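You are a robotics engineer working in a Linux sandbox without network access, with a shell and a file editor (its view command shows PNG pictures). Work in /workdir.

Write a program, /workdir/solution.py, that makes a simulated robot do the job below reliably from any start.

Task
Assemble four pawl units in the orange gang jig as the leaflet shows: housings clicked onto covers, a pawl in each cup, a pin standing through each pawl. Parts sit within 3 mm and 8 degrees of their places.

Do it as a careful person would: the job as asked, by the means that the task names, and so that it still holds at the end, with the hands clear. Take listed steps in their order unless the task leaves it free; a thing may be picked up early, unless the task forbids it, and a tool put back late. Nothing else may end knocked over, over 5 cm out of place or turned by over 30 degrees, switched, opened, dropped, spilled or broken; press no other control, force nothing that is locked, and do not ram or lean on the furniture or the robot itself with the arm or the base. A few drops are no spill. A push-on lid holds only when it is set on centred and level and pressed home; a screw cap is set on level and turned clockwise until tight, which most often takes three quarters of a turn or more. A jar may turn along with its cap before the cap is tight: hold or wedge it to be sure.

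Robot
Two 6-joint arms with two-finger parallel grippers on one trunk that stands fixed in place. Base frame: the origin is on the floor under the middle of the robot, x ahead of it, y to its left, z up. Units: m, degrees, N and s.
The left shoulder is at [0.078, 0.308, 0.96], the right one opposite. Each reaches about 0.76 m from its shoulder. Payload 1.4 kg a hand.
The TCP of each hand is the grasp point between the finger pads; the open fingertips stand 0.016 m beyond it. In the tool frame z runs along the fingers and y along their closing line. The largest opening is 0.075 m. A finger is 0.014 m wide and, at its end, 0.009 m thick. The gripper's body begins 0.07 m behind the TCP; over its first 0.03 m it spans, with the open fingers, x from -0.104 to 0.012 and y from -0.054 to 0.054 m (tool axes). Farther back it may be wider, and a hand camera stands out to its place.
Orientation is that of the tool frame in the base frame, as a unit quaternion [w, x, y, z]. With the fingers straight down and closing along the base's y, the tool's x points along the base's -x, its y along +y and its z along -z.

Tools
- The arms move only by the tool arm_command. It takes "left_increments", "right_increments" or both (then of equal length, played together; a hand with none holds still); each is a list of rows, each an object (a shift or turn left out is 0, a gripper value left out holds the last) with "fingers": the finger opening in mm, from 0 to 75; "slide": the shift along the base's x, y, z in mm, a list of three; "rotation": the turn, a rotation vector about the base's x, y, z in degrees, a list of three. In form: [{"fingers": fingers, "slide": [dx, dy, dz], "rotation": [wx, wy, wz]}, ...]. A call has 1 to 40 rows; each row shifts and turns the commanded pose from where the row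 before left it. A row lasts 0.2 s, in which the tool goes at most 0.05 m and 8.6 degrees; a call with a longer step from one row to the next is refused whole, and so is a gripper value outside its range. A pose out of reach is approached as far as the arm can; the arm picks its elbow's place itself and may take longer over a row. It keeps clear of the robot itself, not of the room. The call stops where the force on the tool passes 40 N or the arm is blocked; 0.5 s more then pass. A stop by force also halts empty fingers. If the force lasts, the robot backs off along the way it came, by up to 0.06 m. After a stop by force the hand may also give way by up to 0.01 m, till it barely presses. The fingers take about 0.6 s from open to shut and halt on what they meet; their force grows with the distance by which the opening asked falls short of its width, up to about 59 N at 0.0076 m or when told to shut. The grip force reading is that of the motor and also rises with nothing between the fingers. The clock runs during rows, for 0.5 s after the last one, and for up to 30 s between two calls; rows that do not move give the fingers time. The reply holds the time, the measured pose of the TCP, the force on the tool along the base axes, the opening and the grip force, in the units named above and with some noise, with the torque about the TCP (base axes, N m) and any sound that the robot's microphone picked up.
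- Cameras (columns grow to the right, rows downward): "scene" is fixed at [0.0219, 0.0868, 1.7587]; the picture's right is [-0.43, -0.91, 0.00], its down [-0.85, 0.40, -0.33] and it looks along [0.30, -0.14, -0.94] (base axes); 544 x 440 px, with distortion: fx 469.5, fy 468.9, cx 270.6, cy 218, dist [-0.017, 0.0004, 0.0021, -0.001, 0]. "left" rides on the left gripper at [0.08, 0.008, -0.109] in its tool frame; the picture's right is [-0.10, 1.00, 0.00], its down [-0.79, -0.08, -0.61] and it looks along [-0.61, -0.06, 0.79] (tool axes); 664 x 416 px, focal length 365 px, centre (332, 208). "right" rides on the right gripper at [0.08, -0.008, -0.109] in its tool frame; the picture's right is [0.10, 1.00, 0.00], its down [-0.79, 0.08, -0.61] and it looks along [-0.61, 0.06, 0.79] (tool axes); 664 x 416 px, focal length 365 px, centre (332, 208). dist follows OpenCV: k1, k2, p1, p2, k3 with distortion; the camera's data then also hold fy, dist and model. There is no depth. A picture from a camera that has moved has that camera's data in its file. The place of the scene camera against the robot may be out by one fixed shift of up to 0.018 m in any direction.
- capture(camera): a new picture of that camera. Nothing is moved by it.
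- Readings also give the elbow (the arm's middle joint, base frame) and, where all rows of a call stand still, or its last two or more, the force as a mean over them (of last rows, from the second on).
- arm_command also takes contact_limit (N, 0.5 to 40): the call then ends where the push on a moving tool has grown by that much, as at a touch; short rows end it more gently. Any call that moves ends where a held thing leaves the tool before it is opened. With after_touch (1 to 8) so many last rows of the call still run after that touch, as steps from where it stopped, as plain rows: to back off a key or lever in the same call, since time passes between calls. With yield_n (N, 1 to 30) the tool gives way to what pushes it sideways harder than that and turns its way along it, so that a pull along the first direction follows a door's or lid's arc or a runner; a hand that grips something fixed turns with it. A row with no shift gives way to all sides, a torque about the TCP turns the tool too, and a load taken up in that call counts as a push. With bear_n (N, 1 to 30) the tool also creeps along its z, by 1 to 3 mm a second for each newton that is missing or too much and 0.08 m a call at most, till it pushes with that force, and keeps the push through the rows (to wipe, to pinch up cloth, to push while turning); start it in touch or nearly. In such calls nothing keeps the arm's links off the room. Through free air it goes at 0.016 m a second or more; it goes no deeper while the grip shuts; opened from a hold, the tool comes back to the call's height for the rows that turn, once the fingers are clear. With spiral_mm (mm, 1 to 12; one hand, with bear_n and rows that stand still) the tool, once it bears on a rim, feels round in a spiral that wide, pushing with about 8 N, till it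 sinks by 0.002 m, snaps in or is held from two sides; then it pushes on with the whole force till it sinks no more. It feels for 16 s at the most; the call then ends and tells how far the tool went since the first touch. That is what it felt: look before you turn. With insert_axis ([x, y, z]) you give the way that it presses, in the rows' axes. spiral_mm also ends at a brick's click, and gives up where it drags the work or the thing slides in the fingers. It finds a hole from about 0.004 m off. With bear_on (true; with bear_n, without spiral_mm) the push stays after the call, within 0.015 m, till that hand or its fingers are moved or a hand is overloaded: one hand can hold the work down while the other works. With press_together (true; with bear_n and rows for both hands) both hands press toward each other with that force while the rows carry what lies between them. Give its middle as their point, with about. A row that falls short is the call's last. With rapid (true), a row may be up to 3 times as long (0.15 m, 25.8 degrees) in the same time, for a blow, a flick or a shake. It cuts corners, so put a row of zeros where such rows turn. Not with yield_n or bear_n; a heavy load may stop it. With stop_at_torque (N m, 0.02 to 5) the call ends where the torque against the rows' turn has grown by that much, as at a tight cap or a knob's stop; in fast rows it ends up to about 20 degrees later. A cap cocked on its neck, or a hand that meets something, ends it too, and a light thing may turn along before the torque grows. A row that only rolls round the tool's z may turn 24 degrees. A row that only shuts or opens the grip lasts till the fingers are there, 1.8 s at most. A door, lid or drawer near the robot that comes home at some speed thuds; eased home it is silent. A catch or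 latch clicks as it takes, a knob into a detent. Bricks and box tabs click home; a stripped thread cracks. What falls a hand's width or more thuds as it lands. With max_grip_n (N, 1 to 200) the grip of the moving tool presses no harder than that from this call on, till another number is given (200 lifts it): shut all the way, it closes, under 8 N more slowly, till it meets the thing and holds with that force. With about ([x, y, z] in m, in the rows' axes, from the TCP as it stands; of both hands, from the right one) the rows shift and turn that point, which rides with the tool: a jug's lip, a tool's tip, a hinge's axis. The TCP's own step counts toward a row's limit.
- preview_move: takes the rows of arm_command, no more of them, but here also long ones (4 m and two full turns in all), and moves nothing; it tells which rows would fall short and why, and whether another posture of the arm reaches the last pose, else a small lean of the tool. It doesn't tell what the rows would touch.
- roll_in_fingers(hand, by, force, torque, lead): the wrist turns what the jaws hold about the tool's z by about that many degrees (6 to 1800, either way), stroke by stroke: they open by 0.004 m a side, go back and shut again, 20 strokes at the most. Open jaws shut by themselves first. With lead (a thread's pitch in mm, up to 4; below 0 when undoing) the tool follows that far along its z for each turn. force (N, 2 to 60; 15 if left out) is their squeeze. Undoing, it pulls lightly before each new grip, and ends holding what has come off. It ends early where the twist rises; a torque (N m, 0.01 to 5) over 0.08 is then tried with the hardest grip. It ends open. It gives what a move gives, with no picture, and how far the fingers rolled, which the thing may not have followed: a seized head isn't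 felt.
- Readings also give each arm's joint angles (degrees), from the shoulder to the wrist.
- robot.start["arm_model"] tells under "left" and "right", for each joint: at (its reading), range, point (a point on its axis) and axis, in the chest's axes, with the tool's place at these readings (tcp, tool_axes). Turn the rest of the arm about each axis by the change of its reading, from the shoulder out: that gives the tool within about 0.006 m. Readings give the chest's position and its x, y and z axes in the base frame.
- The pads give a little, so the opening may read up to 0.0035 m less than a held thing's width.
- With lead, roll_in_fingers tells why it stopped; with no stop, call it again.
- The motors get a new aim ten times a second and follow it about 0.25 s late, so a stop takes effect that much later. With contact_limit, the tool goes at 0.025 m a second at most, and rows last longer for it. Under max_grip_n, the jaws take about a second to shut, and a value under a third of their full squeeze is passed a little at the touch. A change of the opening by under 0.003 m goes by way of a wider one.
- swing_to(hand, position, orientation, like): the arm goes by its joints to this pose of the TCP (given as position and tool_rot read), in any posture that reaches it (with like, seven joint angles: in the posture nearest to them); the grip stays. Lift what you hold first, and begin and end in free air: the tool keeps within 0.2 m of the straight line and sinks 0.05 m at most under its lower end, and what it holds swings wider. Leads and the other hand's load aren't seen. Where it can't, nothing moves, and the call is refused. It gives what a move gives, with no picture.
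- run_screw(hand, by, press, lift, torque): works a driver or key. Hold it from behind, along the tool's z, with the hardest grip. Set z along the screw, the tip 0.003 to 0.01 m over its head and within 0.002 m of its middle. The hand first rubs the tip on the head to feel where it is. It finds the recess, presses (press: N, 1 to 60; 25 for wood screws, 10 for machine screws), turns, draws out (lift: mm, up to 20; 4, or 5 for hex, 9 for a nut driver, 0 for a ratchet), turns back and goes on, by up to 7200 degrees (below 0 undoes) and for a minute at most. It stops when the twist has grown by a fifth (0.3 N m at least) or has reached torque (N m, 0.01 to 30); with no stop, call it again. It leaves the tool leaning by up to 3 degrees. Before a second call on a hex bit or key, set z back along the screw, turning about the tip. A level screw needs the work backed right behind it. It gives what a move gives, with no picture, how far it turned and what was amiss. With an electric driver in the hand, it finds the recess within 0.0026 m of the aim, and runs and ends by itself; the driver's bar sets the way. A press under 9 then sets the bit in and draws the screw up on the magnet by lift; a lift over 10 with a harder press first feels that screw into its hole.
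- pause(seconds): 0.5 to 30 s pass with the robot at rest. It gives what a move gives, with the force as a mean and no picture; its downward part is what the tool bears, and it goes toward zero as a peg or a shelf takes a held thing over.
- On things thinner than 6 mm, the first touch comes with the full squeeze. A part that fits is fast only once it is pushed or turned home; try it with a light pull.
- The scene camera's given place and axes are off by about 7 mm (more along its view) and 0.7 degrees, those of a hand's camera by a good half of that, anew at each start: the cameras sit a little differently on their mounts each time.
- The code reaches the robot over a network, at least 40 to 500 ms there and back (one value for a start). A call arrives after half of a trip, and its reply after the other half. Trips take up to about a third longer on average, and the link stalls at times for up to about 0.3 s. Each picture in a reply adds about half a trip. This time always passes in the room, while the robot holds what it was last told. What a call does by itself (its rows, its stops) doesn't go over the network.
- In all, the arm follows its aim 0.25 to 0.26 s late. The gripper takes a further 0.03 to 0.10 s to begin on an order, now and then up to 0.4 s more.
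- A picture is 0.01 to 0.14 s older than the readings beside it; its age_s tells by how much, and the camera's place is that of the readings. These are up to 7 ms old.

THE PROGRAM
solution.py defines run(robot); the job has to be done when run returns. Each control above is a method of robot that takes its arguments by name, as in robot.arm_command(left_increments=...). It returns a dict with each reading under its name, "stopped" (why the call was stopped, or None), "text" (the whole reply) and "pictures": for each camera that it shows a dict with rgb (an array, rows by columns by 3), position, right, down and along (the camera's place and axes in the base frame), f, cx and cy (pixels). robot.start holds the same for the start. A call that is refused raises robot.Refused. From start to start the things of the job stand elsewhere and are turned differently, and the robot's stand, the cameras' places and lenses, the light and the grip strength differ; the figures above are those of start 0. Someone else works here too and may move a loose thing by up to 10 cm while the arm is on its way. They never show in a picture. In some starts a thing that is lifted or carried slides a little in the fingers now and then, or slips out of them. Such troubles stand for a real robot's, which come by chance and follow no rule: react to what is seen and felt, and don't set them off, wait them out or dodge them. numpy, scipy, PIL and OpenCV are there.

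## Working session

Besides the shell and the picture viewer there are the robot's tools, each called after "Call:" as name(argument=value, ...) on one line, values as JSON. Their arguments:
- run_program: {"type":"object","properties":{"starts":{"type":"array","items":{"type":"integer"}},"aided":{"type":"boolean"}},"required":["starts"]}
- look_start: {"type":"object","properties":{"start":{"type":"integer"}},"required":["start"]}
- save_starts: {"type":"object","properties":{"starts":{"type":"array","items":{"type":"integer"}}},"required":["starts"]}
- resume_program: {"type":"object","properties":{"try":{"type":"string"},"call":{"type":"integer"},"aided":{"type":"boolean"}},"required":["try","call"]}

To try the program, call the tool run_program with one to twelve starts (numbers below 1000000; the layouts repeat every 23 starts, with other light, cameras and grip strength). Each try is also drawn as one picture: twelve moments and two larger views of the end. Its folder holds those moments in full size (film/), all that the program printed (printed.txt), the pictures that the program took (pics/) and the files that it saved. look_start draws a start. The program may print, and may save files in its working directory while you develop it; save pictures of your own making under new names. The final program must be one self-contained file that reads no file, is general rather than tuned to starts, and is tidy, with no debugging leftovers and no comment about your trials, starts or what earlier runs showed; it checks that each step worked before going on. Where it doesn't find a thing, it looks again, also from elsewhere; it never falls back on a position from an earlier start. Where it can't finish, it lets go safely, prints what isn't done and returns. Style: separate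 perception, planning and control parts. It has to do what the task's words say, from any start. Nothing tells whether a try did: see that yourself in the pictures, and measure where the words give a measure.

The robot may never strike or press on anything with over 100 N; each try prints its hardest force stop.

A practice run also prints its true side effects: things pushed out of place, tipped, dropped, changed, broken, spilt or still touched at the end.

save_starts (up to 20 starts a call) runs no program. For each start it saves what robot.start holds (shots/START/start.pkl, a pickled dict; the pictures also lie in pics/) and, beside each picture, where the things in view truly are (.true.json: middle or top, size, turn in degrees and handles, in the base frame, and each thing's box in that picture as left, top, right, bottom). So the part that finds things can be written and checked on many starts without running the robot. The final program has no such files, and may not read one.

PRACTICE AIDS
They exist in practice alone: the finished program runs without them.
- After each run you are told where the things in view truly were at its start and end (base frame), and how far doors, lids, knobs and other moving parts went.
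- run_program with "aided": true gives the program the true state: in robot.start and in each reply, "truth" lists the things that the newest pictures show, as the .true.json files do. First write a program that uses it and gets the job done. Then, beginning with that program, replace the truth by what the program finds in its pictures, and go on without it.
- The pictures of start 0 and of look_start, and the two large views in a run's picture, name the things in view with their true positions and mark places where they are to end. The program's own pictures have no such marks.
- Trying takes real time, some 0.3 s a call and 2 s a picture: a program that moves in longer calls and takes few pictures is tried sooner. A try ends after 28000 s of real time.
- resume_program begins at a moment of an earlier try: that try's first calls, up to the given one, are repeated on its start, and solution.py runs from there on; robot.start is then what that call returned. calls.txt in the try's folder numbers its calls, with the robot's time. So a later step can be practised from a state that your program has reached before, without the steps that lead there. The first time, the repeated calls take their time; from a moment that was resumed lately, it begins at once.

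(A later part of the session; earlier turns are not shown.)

View /workdir/tmp/m.png

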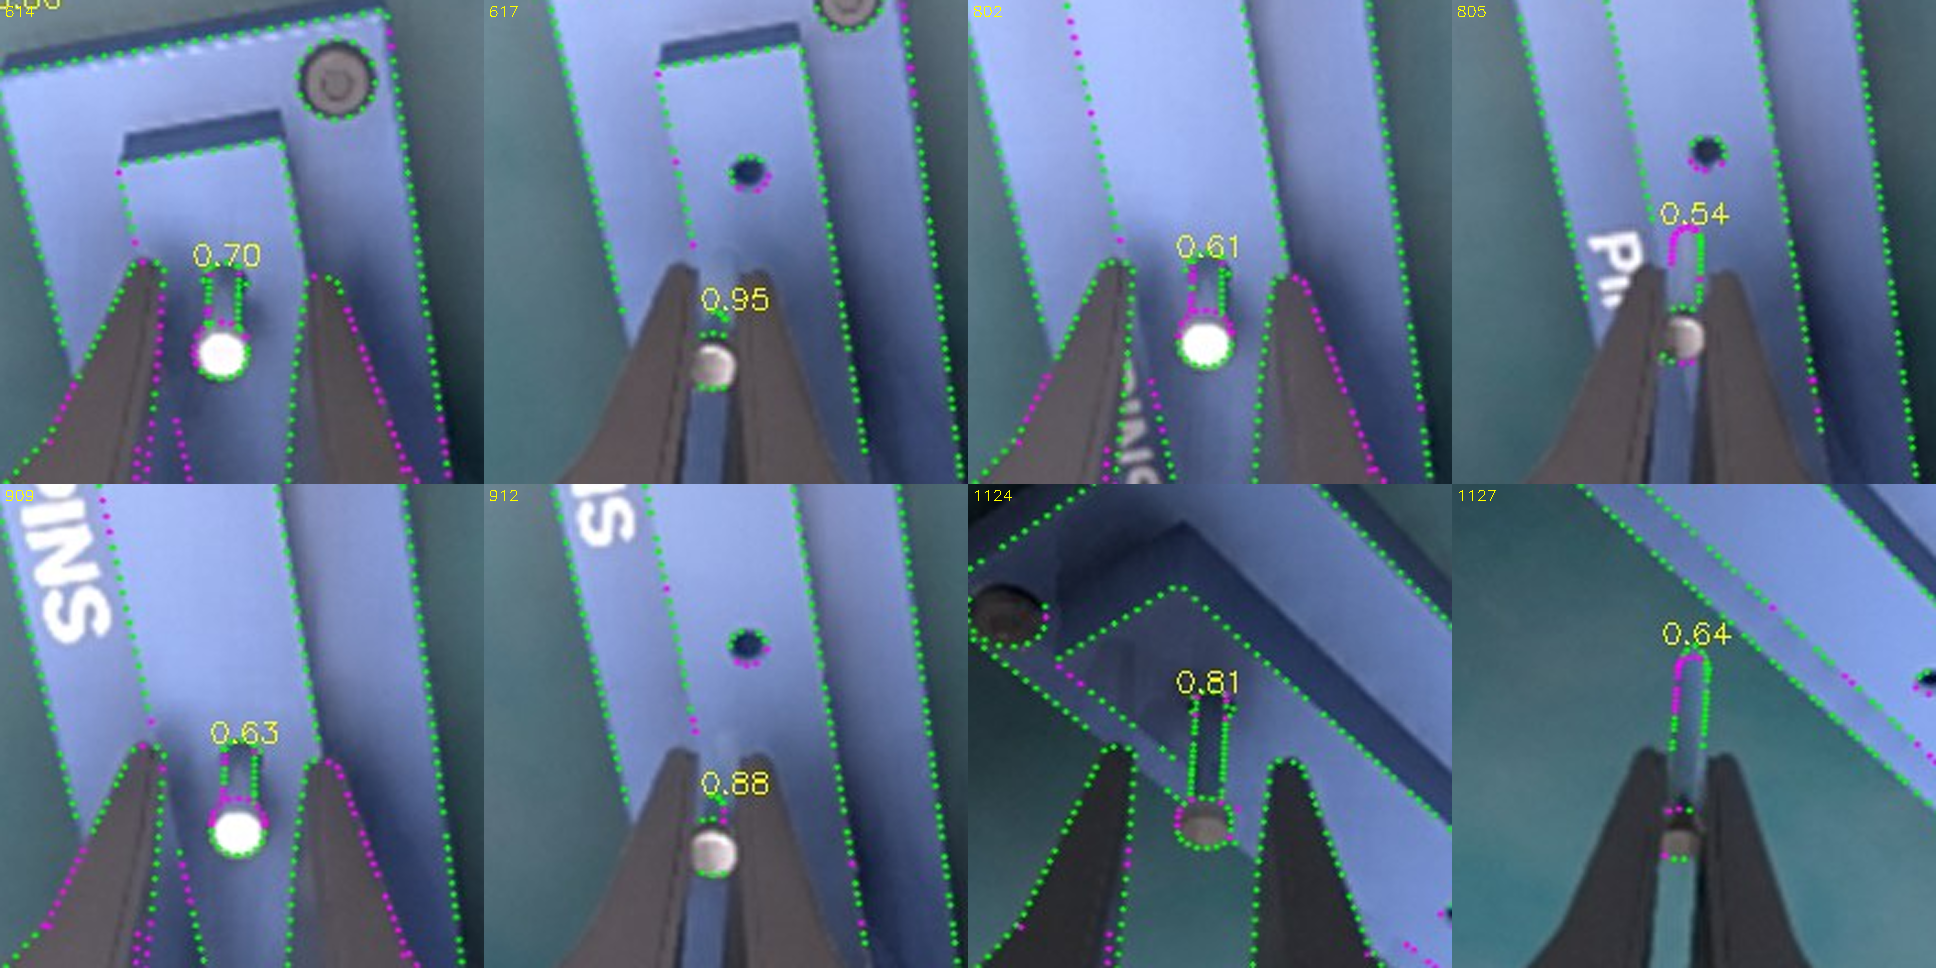

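```bash
cd /workdir && wc -l src/*.py && cat src/a_head.py src/b_shape.py src/c_models.py
```

```text
   122 src/a_head.py
   163 src/b_shape.py
   228 src/c_models.py
   454 src/d_track.py
   245 src/e_scene.py
   118 src/f_small.py
   380 src/g_plan.py
   154 src/h_arm.py
   116 src/i_job.py
   163 src/j_hands.py
   212 src/k_job.py
  2355 total
"""Assemble four pawl units in the orange gang jig.

The file has five parts: geometry, models, perception, planning and control.
Lengths are in millimetres. Poses are 4x4 matrices in the world frame, which is the robot's base
frame lifted to the table top. A twist is (shift, rotation vector) in the axes of its pose.
"""
import collections
import copy
import functools
import itertools

import cv2
import numpy as np
from scipy import ndimage
from scipy.spatial import ConvexHull
from scipy.spatial.transform import Rotation

DEG = np.pi / 180
AHEAD, LEFT, UP = np.eye(3)
SIDES = ("left", "right")


# ============================================================================
# Geometry
# ============================================================================

def skew(v):
    return np.array([[0, -v[2], v[1]], [v[2], 0, -v[0]], [-v[1], v[0], 0]], float)


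def unit(vectors):
    vectors = np.asarray(vectors, float)
    return vectors / np.maximum(np.linalg.norm(vectors, axis=-1, keepdims=True), 1e-12)


def turn(axis, angles):
    """Rotation matrices about a unit axis, for one angle in radians or for many."""
    k, angles = skew(axis), np.asarray(angles, float)[..., None, None]
    return np.eye(3) + np.sin(angles) * k + (1 - np.cos(angles)) * (k @ k)


def rot(vector):
    return turn(unit(vector), np.linalg.norm(vector))


def rotvec(frame):
    return Rotation.from_matrix(frame[..., :3, :3]).as_rotvec()


def orthogonal(matrix):
    u, _, vt = np.linalg.svd(matrix)
    return u @ vt


def angle_about(axis, u, v):
    """The turn about a unit axis that takes direction u to direction v."""
    return np.arctan2(np.cross(u, v) @ axis, np.sum(u * v, -1) - (u @ axis) * (v @ axis))


def pose(position=(0, 0, 0), rotation=np.eye(3)):
    result = np.zeros(np.broadcast_shapes(np.shape(position)[:-1], np.shape(rotation)[:-2]) + (4, 4))
    result[..., :3, :3], result[..., :3, 3], result[..., 3, 3] = rotation, position, 1
    return result


def flat_pose(x, y, z, yaw=0.0):
    return pose((x, y, z), turn(UP, yaw * DEG))


def raised(frame, height):
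    return pose(np.multiply.outer(height, UP)) @ frame


def inv(frame):
    back = np.swapaxes(frame[..., :3, :3], -1, -2)
    return pose(-(back @ frame[..., :3, 3:])[..., 0], back)


def apply(frame, points):
    """Carries points through one pose, or through each of many."""
    moved = np.asarray(points, float) @ np.swapaxes(frame[..., :3, :3], -1, -2)
    return moved + (frame[:3, 3] if frame.ndim == 2 else frame[..., None, :3, 3])


def from_twist(twist):
    return pose(twist[:3], rot(twist[3:]))


def to_twist(frame):
    return np.r_[frame[:3, 3], rotvec(frame)]


def adjoint(frame):
    """Carries a twist from the axes of `frame` into its parent's axes."""
    r = frame[:3, :3]
    return np.block([[r, skew(frame[:3, 3]) @ r], [np.zeros((3, 3)), r]])


def apart(first, second):
    """Distance in millimetres and angle in degrees between two poses."""
    twist = to_twist(inv(first) @ second)
    return np.linalg.norm(twist[:3]), np.linalg.norm(twist[3:]) / DEG


def yaw_of(frame):
    return np.arctan2(frame[1, 0] - frame[0, 1], frame[0, 0] + frame[1, 1]) / DEG


def tilt_of(frame):
    return np.arccos(np.clip(frame[..., 2, 2], -1, 1)) / DEG


def spread(shift, angle):
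    """Covariance of a twist from standard deviations in millimetres and degrees."""
    return np.diag(np.r_[np.broadcast_to(shift, 3), np.broadcast_to(angle, 3) * DEG] ** 2)


def grid(*axes):
    """All combinations of the given values, one to a row."""
    return np.array(list(itertools.product(*axes)), float)


# ============================================================================
# Models
# ============================================================================

def arc(x, y, radius, first, last, count):
    angles = np.linspace(first, last, count) * DEG
    return np.c_[x + radius * np.cos(angles), y + radius * np.sin(angles)]


def circle(x, y, radius, sides=24):
    return arc(x, y, radius, 0, 360, sides + 1)[:-1]


def box(x0, x1, y0, y1):
    return np.array([[x0, y0], [x1, y0], [x1, y1], [x0, y1]], float)


class Solid:
    """A counter-clockwise outline lofted from z0 to z1; a bore removes material instead.

    `rim` names the picture cue that marks its top edge, `side` the cue of its silhouette;
    `marked` limits both to so many of the outline's first sides.
    """

    def __init__(self, outline, z0, z1, top=None, rim=None, side=None, bore=False, marked=None):
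        top = outline if top is None else top
        self.low = np.c_[outline, np.full(len(outline), z0)]
        self.high = np.c_[top, np.broadcast_to(z1, len(top))]
        self.rim, self.side, self.bore, self.marked = rim, side, bore, marked

    def edges(self):
        """Yields (from, to, normal of one face, normal of the other, cue, is a rim)."""
        low, high = self.low, self.high
        low_next, high_next = np.roll(low, -1, 0), np.roll(high, -1, 0)
        faces = unit(np.cross(low_next + high_next - low - high, high + high_next - low - low_next))
        if self.bore:
            faces = -faces
        for i, face in enumerate(faces[:self.marked]):
            if self.rim or self.side:
                yield high[i], high_next[i], face, UP, self.rim or self.side, bool(self.rim)
            if self.side:
                yield low[i], low_next[i], face, -UP, self.side, False
                yield low[i], high[i], face, faces[i - 1], self.side, False

    def skin(self, spacing):
        """Points on the solid's side faces."""
        points = []
        for share in np.linspace(0, 1, int(np.ptp(np.r_[self.low, self.high][:, 2]) / spacing) + 2):
            ring = self.low + share * (self.high - self.low)
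            for start, end in zip(ring, np.roll(ring, -1, 0)):
                count = int(np.linalg.norm(end - start) / spacing) + 1
                points.append(np.linspace(start, end, count, endpoint=False))
        return np.vstack(points)


def thinned(points, spacing):
    return points[np.unique(np.round(points / spacing), axis=0, return_index=True)[1]]


class Shape:
    """A rigid model: a distance field for sight lines and clearance, and edges to find it by.

    Its silhouette doesn't show in front of a shape of the same `shade`.
    """

    def __init__(self, solids, voxel, spacing, shade=None):
        self.solids, self.voxel, self.spacing, self.shade = solids, voxel, spacing, shade
        self.corners = np.vstack([ring for s in solids if not s.bore for ring in (s.low, s.high)])
        self.low = self.corners.min(0) - 2 * voxel
        self.high = self.corners.max(0) + 2 * voxel
        self.middle = (self.low + self.high) / 2
        self.radius = np.linalg.norm(self.corners - self.middle, axis=1).max()
        self.skin = thinned(np.vstack([s.skin(2 * spacing) for s in solids if not s.bore]), 2 * spacing)
        self.field = ndimage.distance_transform_edt(self._voxels() == 0, voxel).astype(np.float32)
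        self._sample_edges()

    def _voxels(self):
        voxels = np.zeros(np.ceil((self.high - self.low) / self.voxel).astype(int)[::-1] + 1, np.uint8)
        for solid in self.solids:
            z0, z1 = solid.low[0, 2], solid.high[:, 2].min()
            for k, layer in enumerate(voxels):
                share = (self.low[2] + k * self.voxel - z0) / (z1 - z0)
                if -1e-6 <= share <= 1 + solid.bore * self.voxel / (z1 - z0):
                    outline = (solid.low + share * (solid.high - solid.low) - self.low)[:, :2]
                    cells = np.round(outline / self.voxel * 16).astype(np.int32)
                    cv2.fillPoly(layer, [cells], int(not solid.bore), shift=4)
        return voxels

    def _sample_edges(self):
        rows, cues = [], []
        for solid in self.solids:
            for start, end, first, second, cue, rim in solid.edges():
                length = np.linalg.norm(end - start)
                count = max(1, round(length / self.spacing))
                for share in (np.arange(count) + 0.5) / count:
                    rows.append(np.r_[start + share * (end - start), unit(end - start),
                                      first, second, rim, length / count])
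                    cues.append(cue)
        table = np.array(rows).reshape(-1, 14)
        beside = table[:, :3] + 1.6 * self.voxel * (table[:, 6:9] * (1, 1, 0) - 0.5 * UP)
        open_air = (table[:, 12] == 0) | (self.distance(beside) > 0)
        table, self.cues = table[open_air], np.array(cues)[open_air]
        self.points, self.tangents, self.first, self.second = np.split(table[:, :12], 4, axis=1)
        self.rim, self.length = table[:, 12] > 0, table[:, 13]

    def distance(self, points):
        """Distance of points from the shape, to about half a voxel; zero inside it."""
        cells = (points - self.low) / self.voxel
        near = np.clip(cells, 0, np.array(self.field.shape[::-1]) - 1)
        x, y, z = np.moveaxis((near + 0.5).astype(int), -1, 0)
        return np.hypot(self.field[z, y, x], np.linalg.norm(cells - near, axis=-1) * self.voxel)

    def bounds(self):
        return self.low, self.high

    def lumps(self):
        """The corners of each solid."""
        return [np.r_[solid.low, solid.high] for solid in self.solids if not solid.bore]

    def blocks(self, eye, directions, far):
        """Whether rays from `eye` meet the shape before the distances `far`."""
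        with np.errstate(divide="ignore", invalid="ignore"):
            a, b = ((corner - eye) / directions for corner in self.bounds())
        reach = np.maximum(np.minimum(a, b).max(1), 0)
        leave = np.minimum(np.maximum(a, b).min(1), far)
        hit = np.zeros(len(directions), bool)
        rays = np.nonzero(leave > reach)[0]
        while len(rays):
            steps = reach[rays] + np.arange(6)[:, None] * self.voxel
            free = self.distance(eye + np.minimum(steps, leave[rays])[..., None] * directions[rays])
            hit[rays] = (free == 0).any(0)
            reach[rays] = steps[-1] + np.maximum(free[-1] - self.voxel, self.voxel)
            rays = rays[~hit[rays] & (reach[rays] < leave[rays])]
        return hit


class Jaws(Shape):
    """The hand in its tool frame. It is modelled at one opening and stretched to any other."""

    GAP = 6.0
    stretch = 0.0

    def opened(self, width):
        jaws = copy.copy(self)
        jaws.stretch = (width - self.GAP) / 2
        jaws.points, jaws.skin = jaws.stretched(self.points), jaws.stretched(self.skin)
        jaws.radius = self.radius + jaws.stretch
        return jaws

    def stretched(self, points):
        return points + np.sign(points) * LEFT * self.stretch

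    def lumps(self):
        return [self.stretched(corners) for corners in super().lumps()]

    def distance(self, points):
        side = points[..., 1:2]
        return super().distance(points - np.sign(side) * np.minimum(np.abs(side), self.stretch) * LEFT)

    def bounds(self):
        return self.low - self.stretch * LEFT, self.high + self.stretch * LEFT


# The jig and the parts share their axes when assembled: x runs to the far, wavy edge, and the
# origin of a cover or housing lies on its post's axis, level with its lowest point.
PARTS = ("cover", "housing", "pawl", "pin")
PLATE = 15.9
STATIONS = ((52, -50), (52, 50), (-52, -50), (-52, 50))
SLOTS = (-66, -22, 22, 66)
RACK_FLOOR = 8
BOLT = (14, 82)
CUP = (-25.45, 16.97)
BODY_RADIUS = 29.03
LUGS = ((39.9, 32.0), (34.7, 32.0), (30.5, -32.0), (11.87, -32.0), (-23.4, -21.88))
WAVE = np.c_[[33.3, 35.8, 37.5, 38.9, 39.9, 40.6, 40.6, 40.3, 40.3, 40.9, 41.7, 43.1, 44.3, 44.0],
             [-29, -25.5, -21.4, -16.3, -10.2, -3.1, 4.1, 10.2, 16.3, 19.4, 21.9, 24.4, 27, 29]]
PAWL_FLANK = np.array([(8.9, 1.5), (7.5, 2.4), (4.2, 4.2), (1.6, 5.7), (-1.8, 5.9), (-4.3, 7.55),
                       (-5.73, 7.5), (-5.0, 3.4), (-5.7, 1.75)])
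PAWL_HEIGHT = 9.52
PIN_LENGTH = 25.0
# The bench top (near right corner, far left corner) from the pin rack that is bolted to it.
BENCH = ((-300, -350), (410, 750))
# Where each part rests: covers and housings above the table, pawls and pins above the housing's origin.
SEATS = {"cover": PLATE + 1.5, "housing": PLATE + 20.8, "pawl": 9.3, "pin": 3.8}
# A point that the pads centre between them when they hold a part.
PINCHES = {"cover": (5.8, 0, 15), "housing": (0, 0, 26), "pawl": (0, 0, 7), "pin": (0, 0, PIN_LENGTH - 1)}

# Sections of a finger as it shows in pictures: z, back, front, and the inner and outer face beyond half the opening.
FINGER = ((-60, -80, 6.45, 5.1, 25), (-52.9, -72.1, 6.45, 5.1, 25),
          (-10.2, -27.9, 5.9, 0.54, 7.54), (16, -6.3, 6, 0, 2.7))


def finger_solids(sections, opening):
    for sign in (1, -1):
        rings = [box(back, front, *sorted(sign * (opening / 2 + np.array(faces))))
                 for _, back, front, *faces in sections]
        for k in range(len(rings) - 1):
            yield Solid(rings[k], sections[k][0], sections[k + 1][0], rings[k + 1],
                        side="dark" if k else None)


def hand_shape():
    palm = Solid(box(-104, 12, -29, 29), -75, -57)
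    return Jaws([*finger_solids(FINGER, Jaws.GAP), palm], 0.8, 1.5, "dark")


def jig_shape():
    solids = [Solid(box(-101.85, 101.85, -99.9, 99.9), 0, PLATE - 0.7, rim="orange")]
    upright = functools.partial(Solid, z0=PLATE - 0.7, side="on orange")
    solids += [upright(circle(x, y, 3.8, 16), z1=PLATE + 0.8) for x, y in grid((-94, 94), (-92, 92))]
    for x, y in STATIONS:
        solids += [
            upright(circle(x, y, 12.8), z1=PLATE + 14),
            upright(box(x + 13.3, x + 20.75, y - 11.7, y + 11.7), z1=PLATE + 13.4),
            upright(circle(x - 27.67, y + 18.44, 3.08, 12), z1=PLATE + 19.7, rim="white"),
            Solid(circle(x, y, 8.58), PLATE + 14, PLATE + 29.6, side="any"),
            Solid(circle(x, y, 8.58), PLATE + 29.6, PLATE + 34.8, circle(x, y, 5.3), rim="white")]
        for guide in ((x + 21.17, y + 32.2), (x + 21.17, y - 32.2)):
            solids += [
                upright(circle(*guide, 2.41, 12), z1=PLATE + 22.4),
                Solid(circle(*guide, 2.41, 12), PLATE + 22.4, PLATE + 27.9, circle(*guide, 0.5, 12),
                      side="any")]
    return Shape(solids, 0.9, 1.5)


def bolted_strip():
    bolts = [Solid(circle(BOLT[0], y, 4, 16), 7.2, 8.6, side="dark") for y in (-BOLT[1], BOLT[1])]
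    return [Solid(box(-19.87, 19.87, -87.93, 87.93), 0, 7.2, rim="blue"), *bolts]


def strip_shape():
    solids = bolted_strip() + [Solid(box(-19.3, 19.3, -87.3, 87.3), 7, 8)]
    for y in SLOTS:
        solids += [Solid(circle(0, y, 4.5, 16), 8, 16, side="any"), Solid(circle(0, y, 1.2, 8), 16, 20)]
    return Shape(solids, 0.5, 1.5)


def rack_shape():
    solids = bolted_strip() + [Solid(box(-8, 8, -80, 80), 7.2, 16.8, rim="any")]
    solids += [Solid(circle(0, y, 2.25, 12), RACK_FLOOR, 16.8, rim="blue", bore=True) for y in SLOTS]
    return Shape(solids, 0.5, 1.5)


def leaflet_shape():
    """The stand, with the origin in the middle of its front foot."""
    foot = Solid(np.roll(box(0, 30, -210, 210), 2, 0), 0, 1, rim="white", marked=3)
    return Shape([Solid(box(8, 193, -202, 202), 0, 267, box(92, 101, -202, 202)), foot], 4, 8)


def lug_solids(places, z0, z1, around=(0, 0), side=None):
    for x, y in places:
        outward = unit((0, y) if x > 0 else np.subtract((x, y), around))
        heading = np.arctan2(outward[1], outward[0]) / DEG
        end = arc(x, y, 2.3, heading - 90, heading + 90, 7)
        yield Solid(np.vstack([end[0] - 3.2 * outward, end, end[-1] - 3.2 * outward]), z0, z1, rim="white", side=side)
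        yield Solid(circle(x, y, 0.86, 6), z0, z1, rim="white", bore=True)


def shell_solids(z0, z1, lip_z0, lip_heights):
    """The plate that cover and housing share, and its wavy edge."""
    heights = np.interp(WAVE[:, 1], np.linspace(-29, 29, 5), lip_heights)
    yield Solid(np.vstack([arc(0, 0, BODY_RADIUS - 1, 90, 270, 25), WAVE * (1, 0.965) - (1.5, 0)]), z0, z1)
    yield Solid(np.vstack([WAVE, WAVE[::-1] - (2, 0)]), lip_z0, np.r_[heights, heights[::-1]],
                rim="white", marked=len(WAVE) - 1)


def wall_outline(left_end, right_end):
    outer, inner = (np.vstack([[(left_end, r)], arc(0, 0, r, 90, 270, 25), [(right_end, -r)]])
                    for r in (BODY_RADIUS, BODY_RADIUS - 1.5))
    return np.vstack([outer, inner[::-1]])


def cover_shape():
    return Shape([*shell_solids(11.5, 13.7, 13.5, (15.6, 16.7, 17.0, 16.6, 17.8)),
                  Solid(wall_outline(44, 33), 11.5, 18.4, rim="white", marked=26),
                  *lug_solids((*LUGS, (-20.07, 25.07)), 15.3, 18.3),
                  Solid(circle(0, 0, 9.65), 11, 13.7, rim="white", bore=True)], 0.5, 1.2)


def housing_shape():
    return Shape([*shell_solids(0, 7.5, 0, (8.9, 8.2, 8.0, 8.25, 7.4)),
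                  Solid(wall_outline(25, 25), 0, 7.95, rim="white", marked=26),
                  *lug_solids(LUGS, 0, 2.95),
                  *lug_solids(((-21.84, 30.37), (-37.4, 23.88), (-36.75, 9.05)), 7.4, 14.35, CUP, "neutral"),
                  Solid(circle(0, 0, 11.22), 7, 34.35, rim="white"),
                  Solid(circle(*CUP, 12.25), 6.5, 15.3, rim="white", side="neutral"),
                  Solid(circle(0, 0, 9.77), 0, 34.35, rim="white", bore=True),
                  Solid(circle(*CUP, 10.81), 9.3, 15.3, rim="white", bore=True),
                  Solid(circle(*CUP, 1.5, 12), 0, 9.3, rim="white", bore=True)], 0.5, 1.2, "pale")


def pawl_shape():
    """The pawl stands on its flat side, with the broad lobe along x."""
    outline = np.vstack([[(9.57, 0)], PAWL_FLANK, [(-5.93, 0)], PAWL_FLANK[::-1] * (1, -1)])
    return Shape([Solid(outline, 0, 3.16, side="grey"),
                  Solid(circle(0, 0, 3.8, 20), 3.16, PAWL_HEIGHT, side="grey")], 0.25, 0.7, "dark")


def pin_shape():
    shank = circle(0, 0, 1.48, 12)
    return Shape([Solid(circle(0, 0, 0.6, 12), 0, 2.5, shank, side="any"),
                  Solid(shank, 2.5, PIN_LENGTH - 2, side="any"),
                  Solid(circle(0, 0, 2.46, 16), PIN_LENGTH - 2, PIN_LENGTH, side="any")], 0.25, 0.8)


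SHAPES = {"hand": hand_shape, "jig": jig_shape, "strip": strip_shape, "rack": rack_shape,
          "leaflet": leaflet_shape, "cover": cover_shape, "housing": housing_shape,
          "pawl": pawl_shape, "pin": pin_shape}


@functools.cache
def shape_of(kind):
    return SHAPES[kind]()


class Chain:
    """The nominal kinematics of one arm: a slewing joint, three pitch joints, yaw and roll."""

    def __init__(self, start, side):
        model = start["arm_model"][side]
        used = np.linalg.norm(model["axis"], axis=1) > 0.5
        chest = pose(1000 * np.array(start["chest position"]), orthogonal(np.transpose(start["chest axes"])))
        self.home = np.array(model["at"])[used] * DEG
        self.limits = np.array(model["range"])[used].T * DEG
        self.points = apply(chest, 1000 * np.array(model["point"])[used])
        self.axes = unit(np.array(model["axis"])[used] @ chest[:3, :3].T)
        self.tool = chest @ pose(1000 * np.array(model["tcp"]), orthogonal(np.transpose(model["tool_axes"])))
        self.wrist = self.points[4] + self.axes[4] * ((self.points[5] - self.points[4]) @ self.axes[4])

    def motions(self, joints):
        """How each link has moved from its home pose, for one posture or for many."""
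        motion, result = np.eye(4), []
        for axis, point, angle in zip(self.axes, self.points, np.moveaxis(joints - self.home, -1, 0)):
            rotation = turn(axis, angle)
            motion = motion @ pose(point - rotation @ point, rotation)
            result.append(motion)
        return result

    def forward(self, joints):
        return self.motions(joints)[-1] @ self.tool

    def screws(self, joints):
        """A point on each joint's axis, and the axis."""
        motions = self.motions(joints)
        return (np.array([apply(m, point) for m, point in zip(motions, self.points)]),
                np.array([m[:3, :3] @ axis for m, axis in zip(motions, self.axes)]))

    def inverse(self, tool):
        """The posture for one tool pose or for many; not a number where it is out of reach."""
        slew, pitch, _, _, yaw, roll = self.axes
        base, shoulder, elbow, hand = self.points[:4]
        motion = tool @ inv(self.tool)
        q1 = angle_about(slew, self.wrist - base, motion[..., :3, :3] @ self.wrist + motion[..., :3, 3] - base)
        back = turn(slew, -q1)
        motion = pose(base - back @ base, back) @ motion
        rotation = motion[..., :3, :3]
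        pointing = rotation @ roll
        q5 = (np.arcsin(np.clip(pointing @ pitch, -1, 1)) - np.arcsin(roll @ pitch)) \
            * np.sign(np.cross(yaw, roll) @ pitch)
        total = angle_about(pitch, turn(yaw, q5) @ roll, pointing)
        rest = turn(yaw, -q5) @ turn(pitch, -total) @ rotation
        q6 = angle_about(roll, yaw, rest @ yaw)
        reach = rotation @ self.wrist + motion[..., :3, 3] - turn(pitch, total) @ (self.wrist - hand) - shoulder
        upper, fore = elbow - shoulder, hand - elbow
        cosine = (np.sum(reach ** 2, -1) - upper @ upper - fore @ fore) \
            / (2 * np.linalg.norm(upper) * np.linalg.norm(fore))
        q3 = np.arccos(np.where(np.abs(cosine) <= 1, cosine, np.nan)) - angle_about(pitch, upper, fore)
        q2 = angle_about(pitch, upper + turn(pitch, q3) @ fore, reach)
        joints = self.home + np.stack([q1, q2, q3, total - q2 - q3, q5, q6], -1)
        return (joints + np.pi) % (2 * np.pi) - np.pi

    def posture(self, tool):
        """The posture for one tool pose, with the model's rounding errors worked out."""
        return self.inverse(tool @ inv(self.forward(self.inverse(tool))) @ tool)

    def slack(self, joints):
        """Degrees from the nearest joint limit or the stretched elbow; negative if unreachable."""
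        gaps = np.minimum(joints - self.limits[0], self.limits[1] - joints) / DEG
        gaps[..., 2] = (gaps[..., 2] - 8) / 2
        return np.nan_to_num(gaps.min(-1), nan=-90)

    def loads(self, joints):
        """The torque that the links' weight puts on each joint, roughly, in newton metres."""
        points, axes = self.screws(joints)
        masses = ((1, (points[1] + points[2]) / 2, 1.2), (2, (points[2] + points[3]) / 2, 1.0),
                  (3, points[4], 0.45), (4, points[5], 0.4),
                  (5, apply(self.forward(joints), (-40, 0, -90)), 0.7))
        return sum((np.arange(6) <= link) * (np.cross(centre - points, -0.00981 * mass * UP) * axes).sum(1)
                   for link, centre, mass in masses)
```

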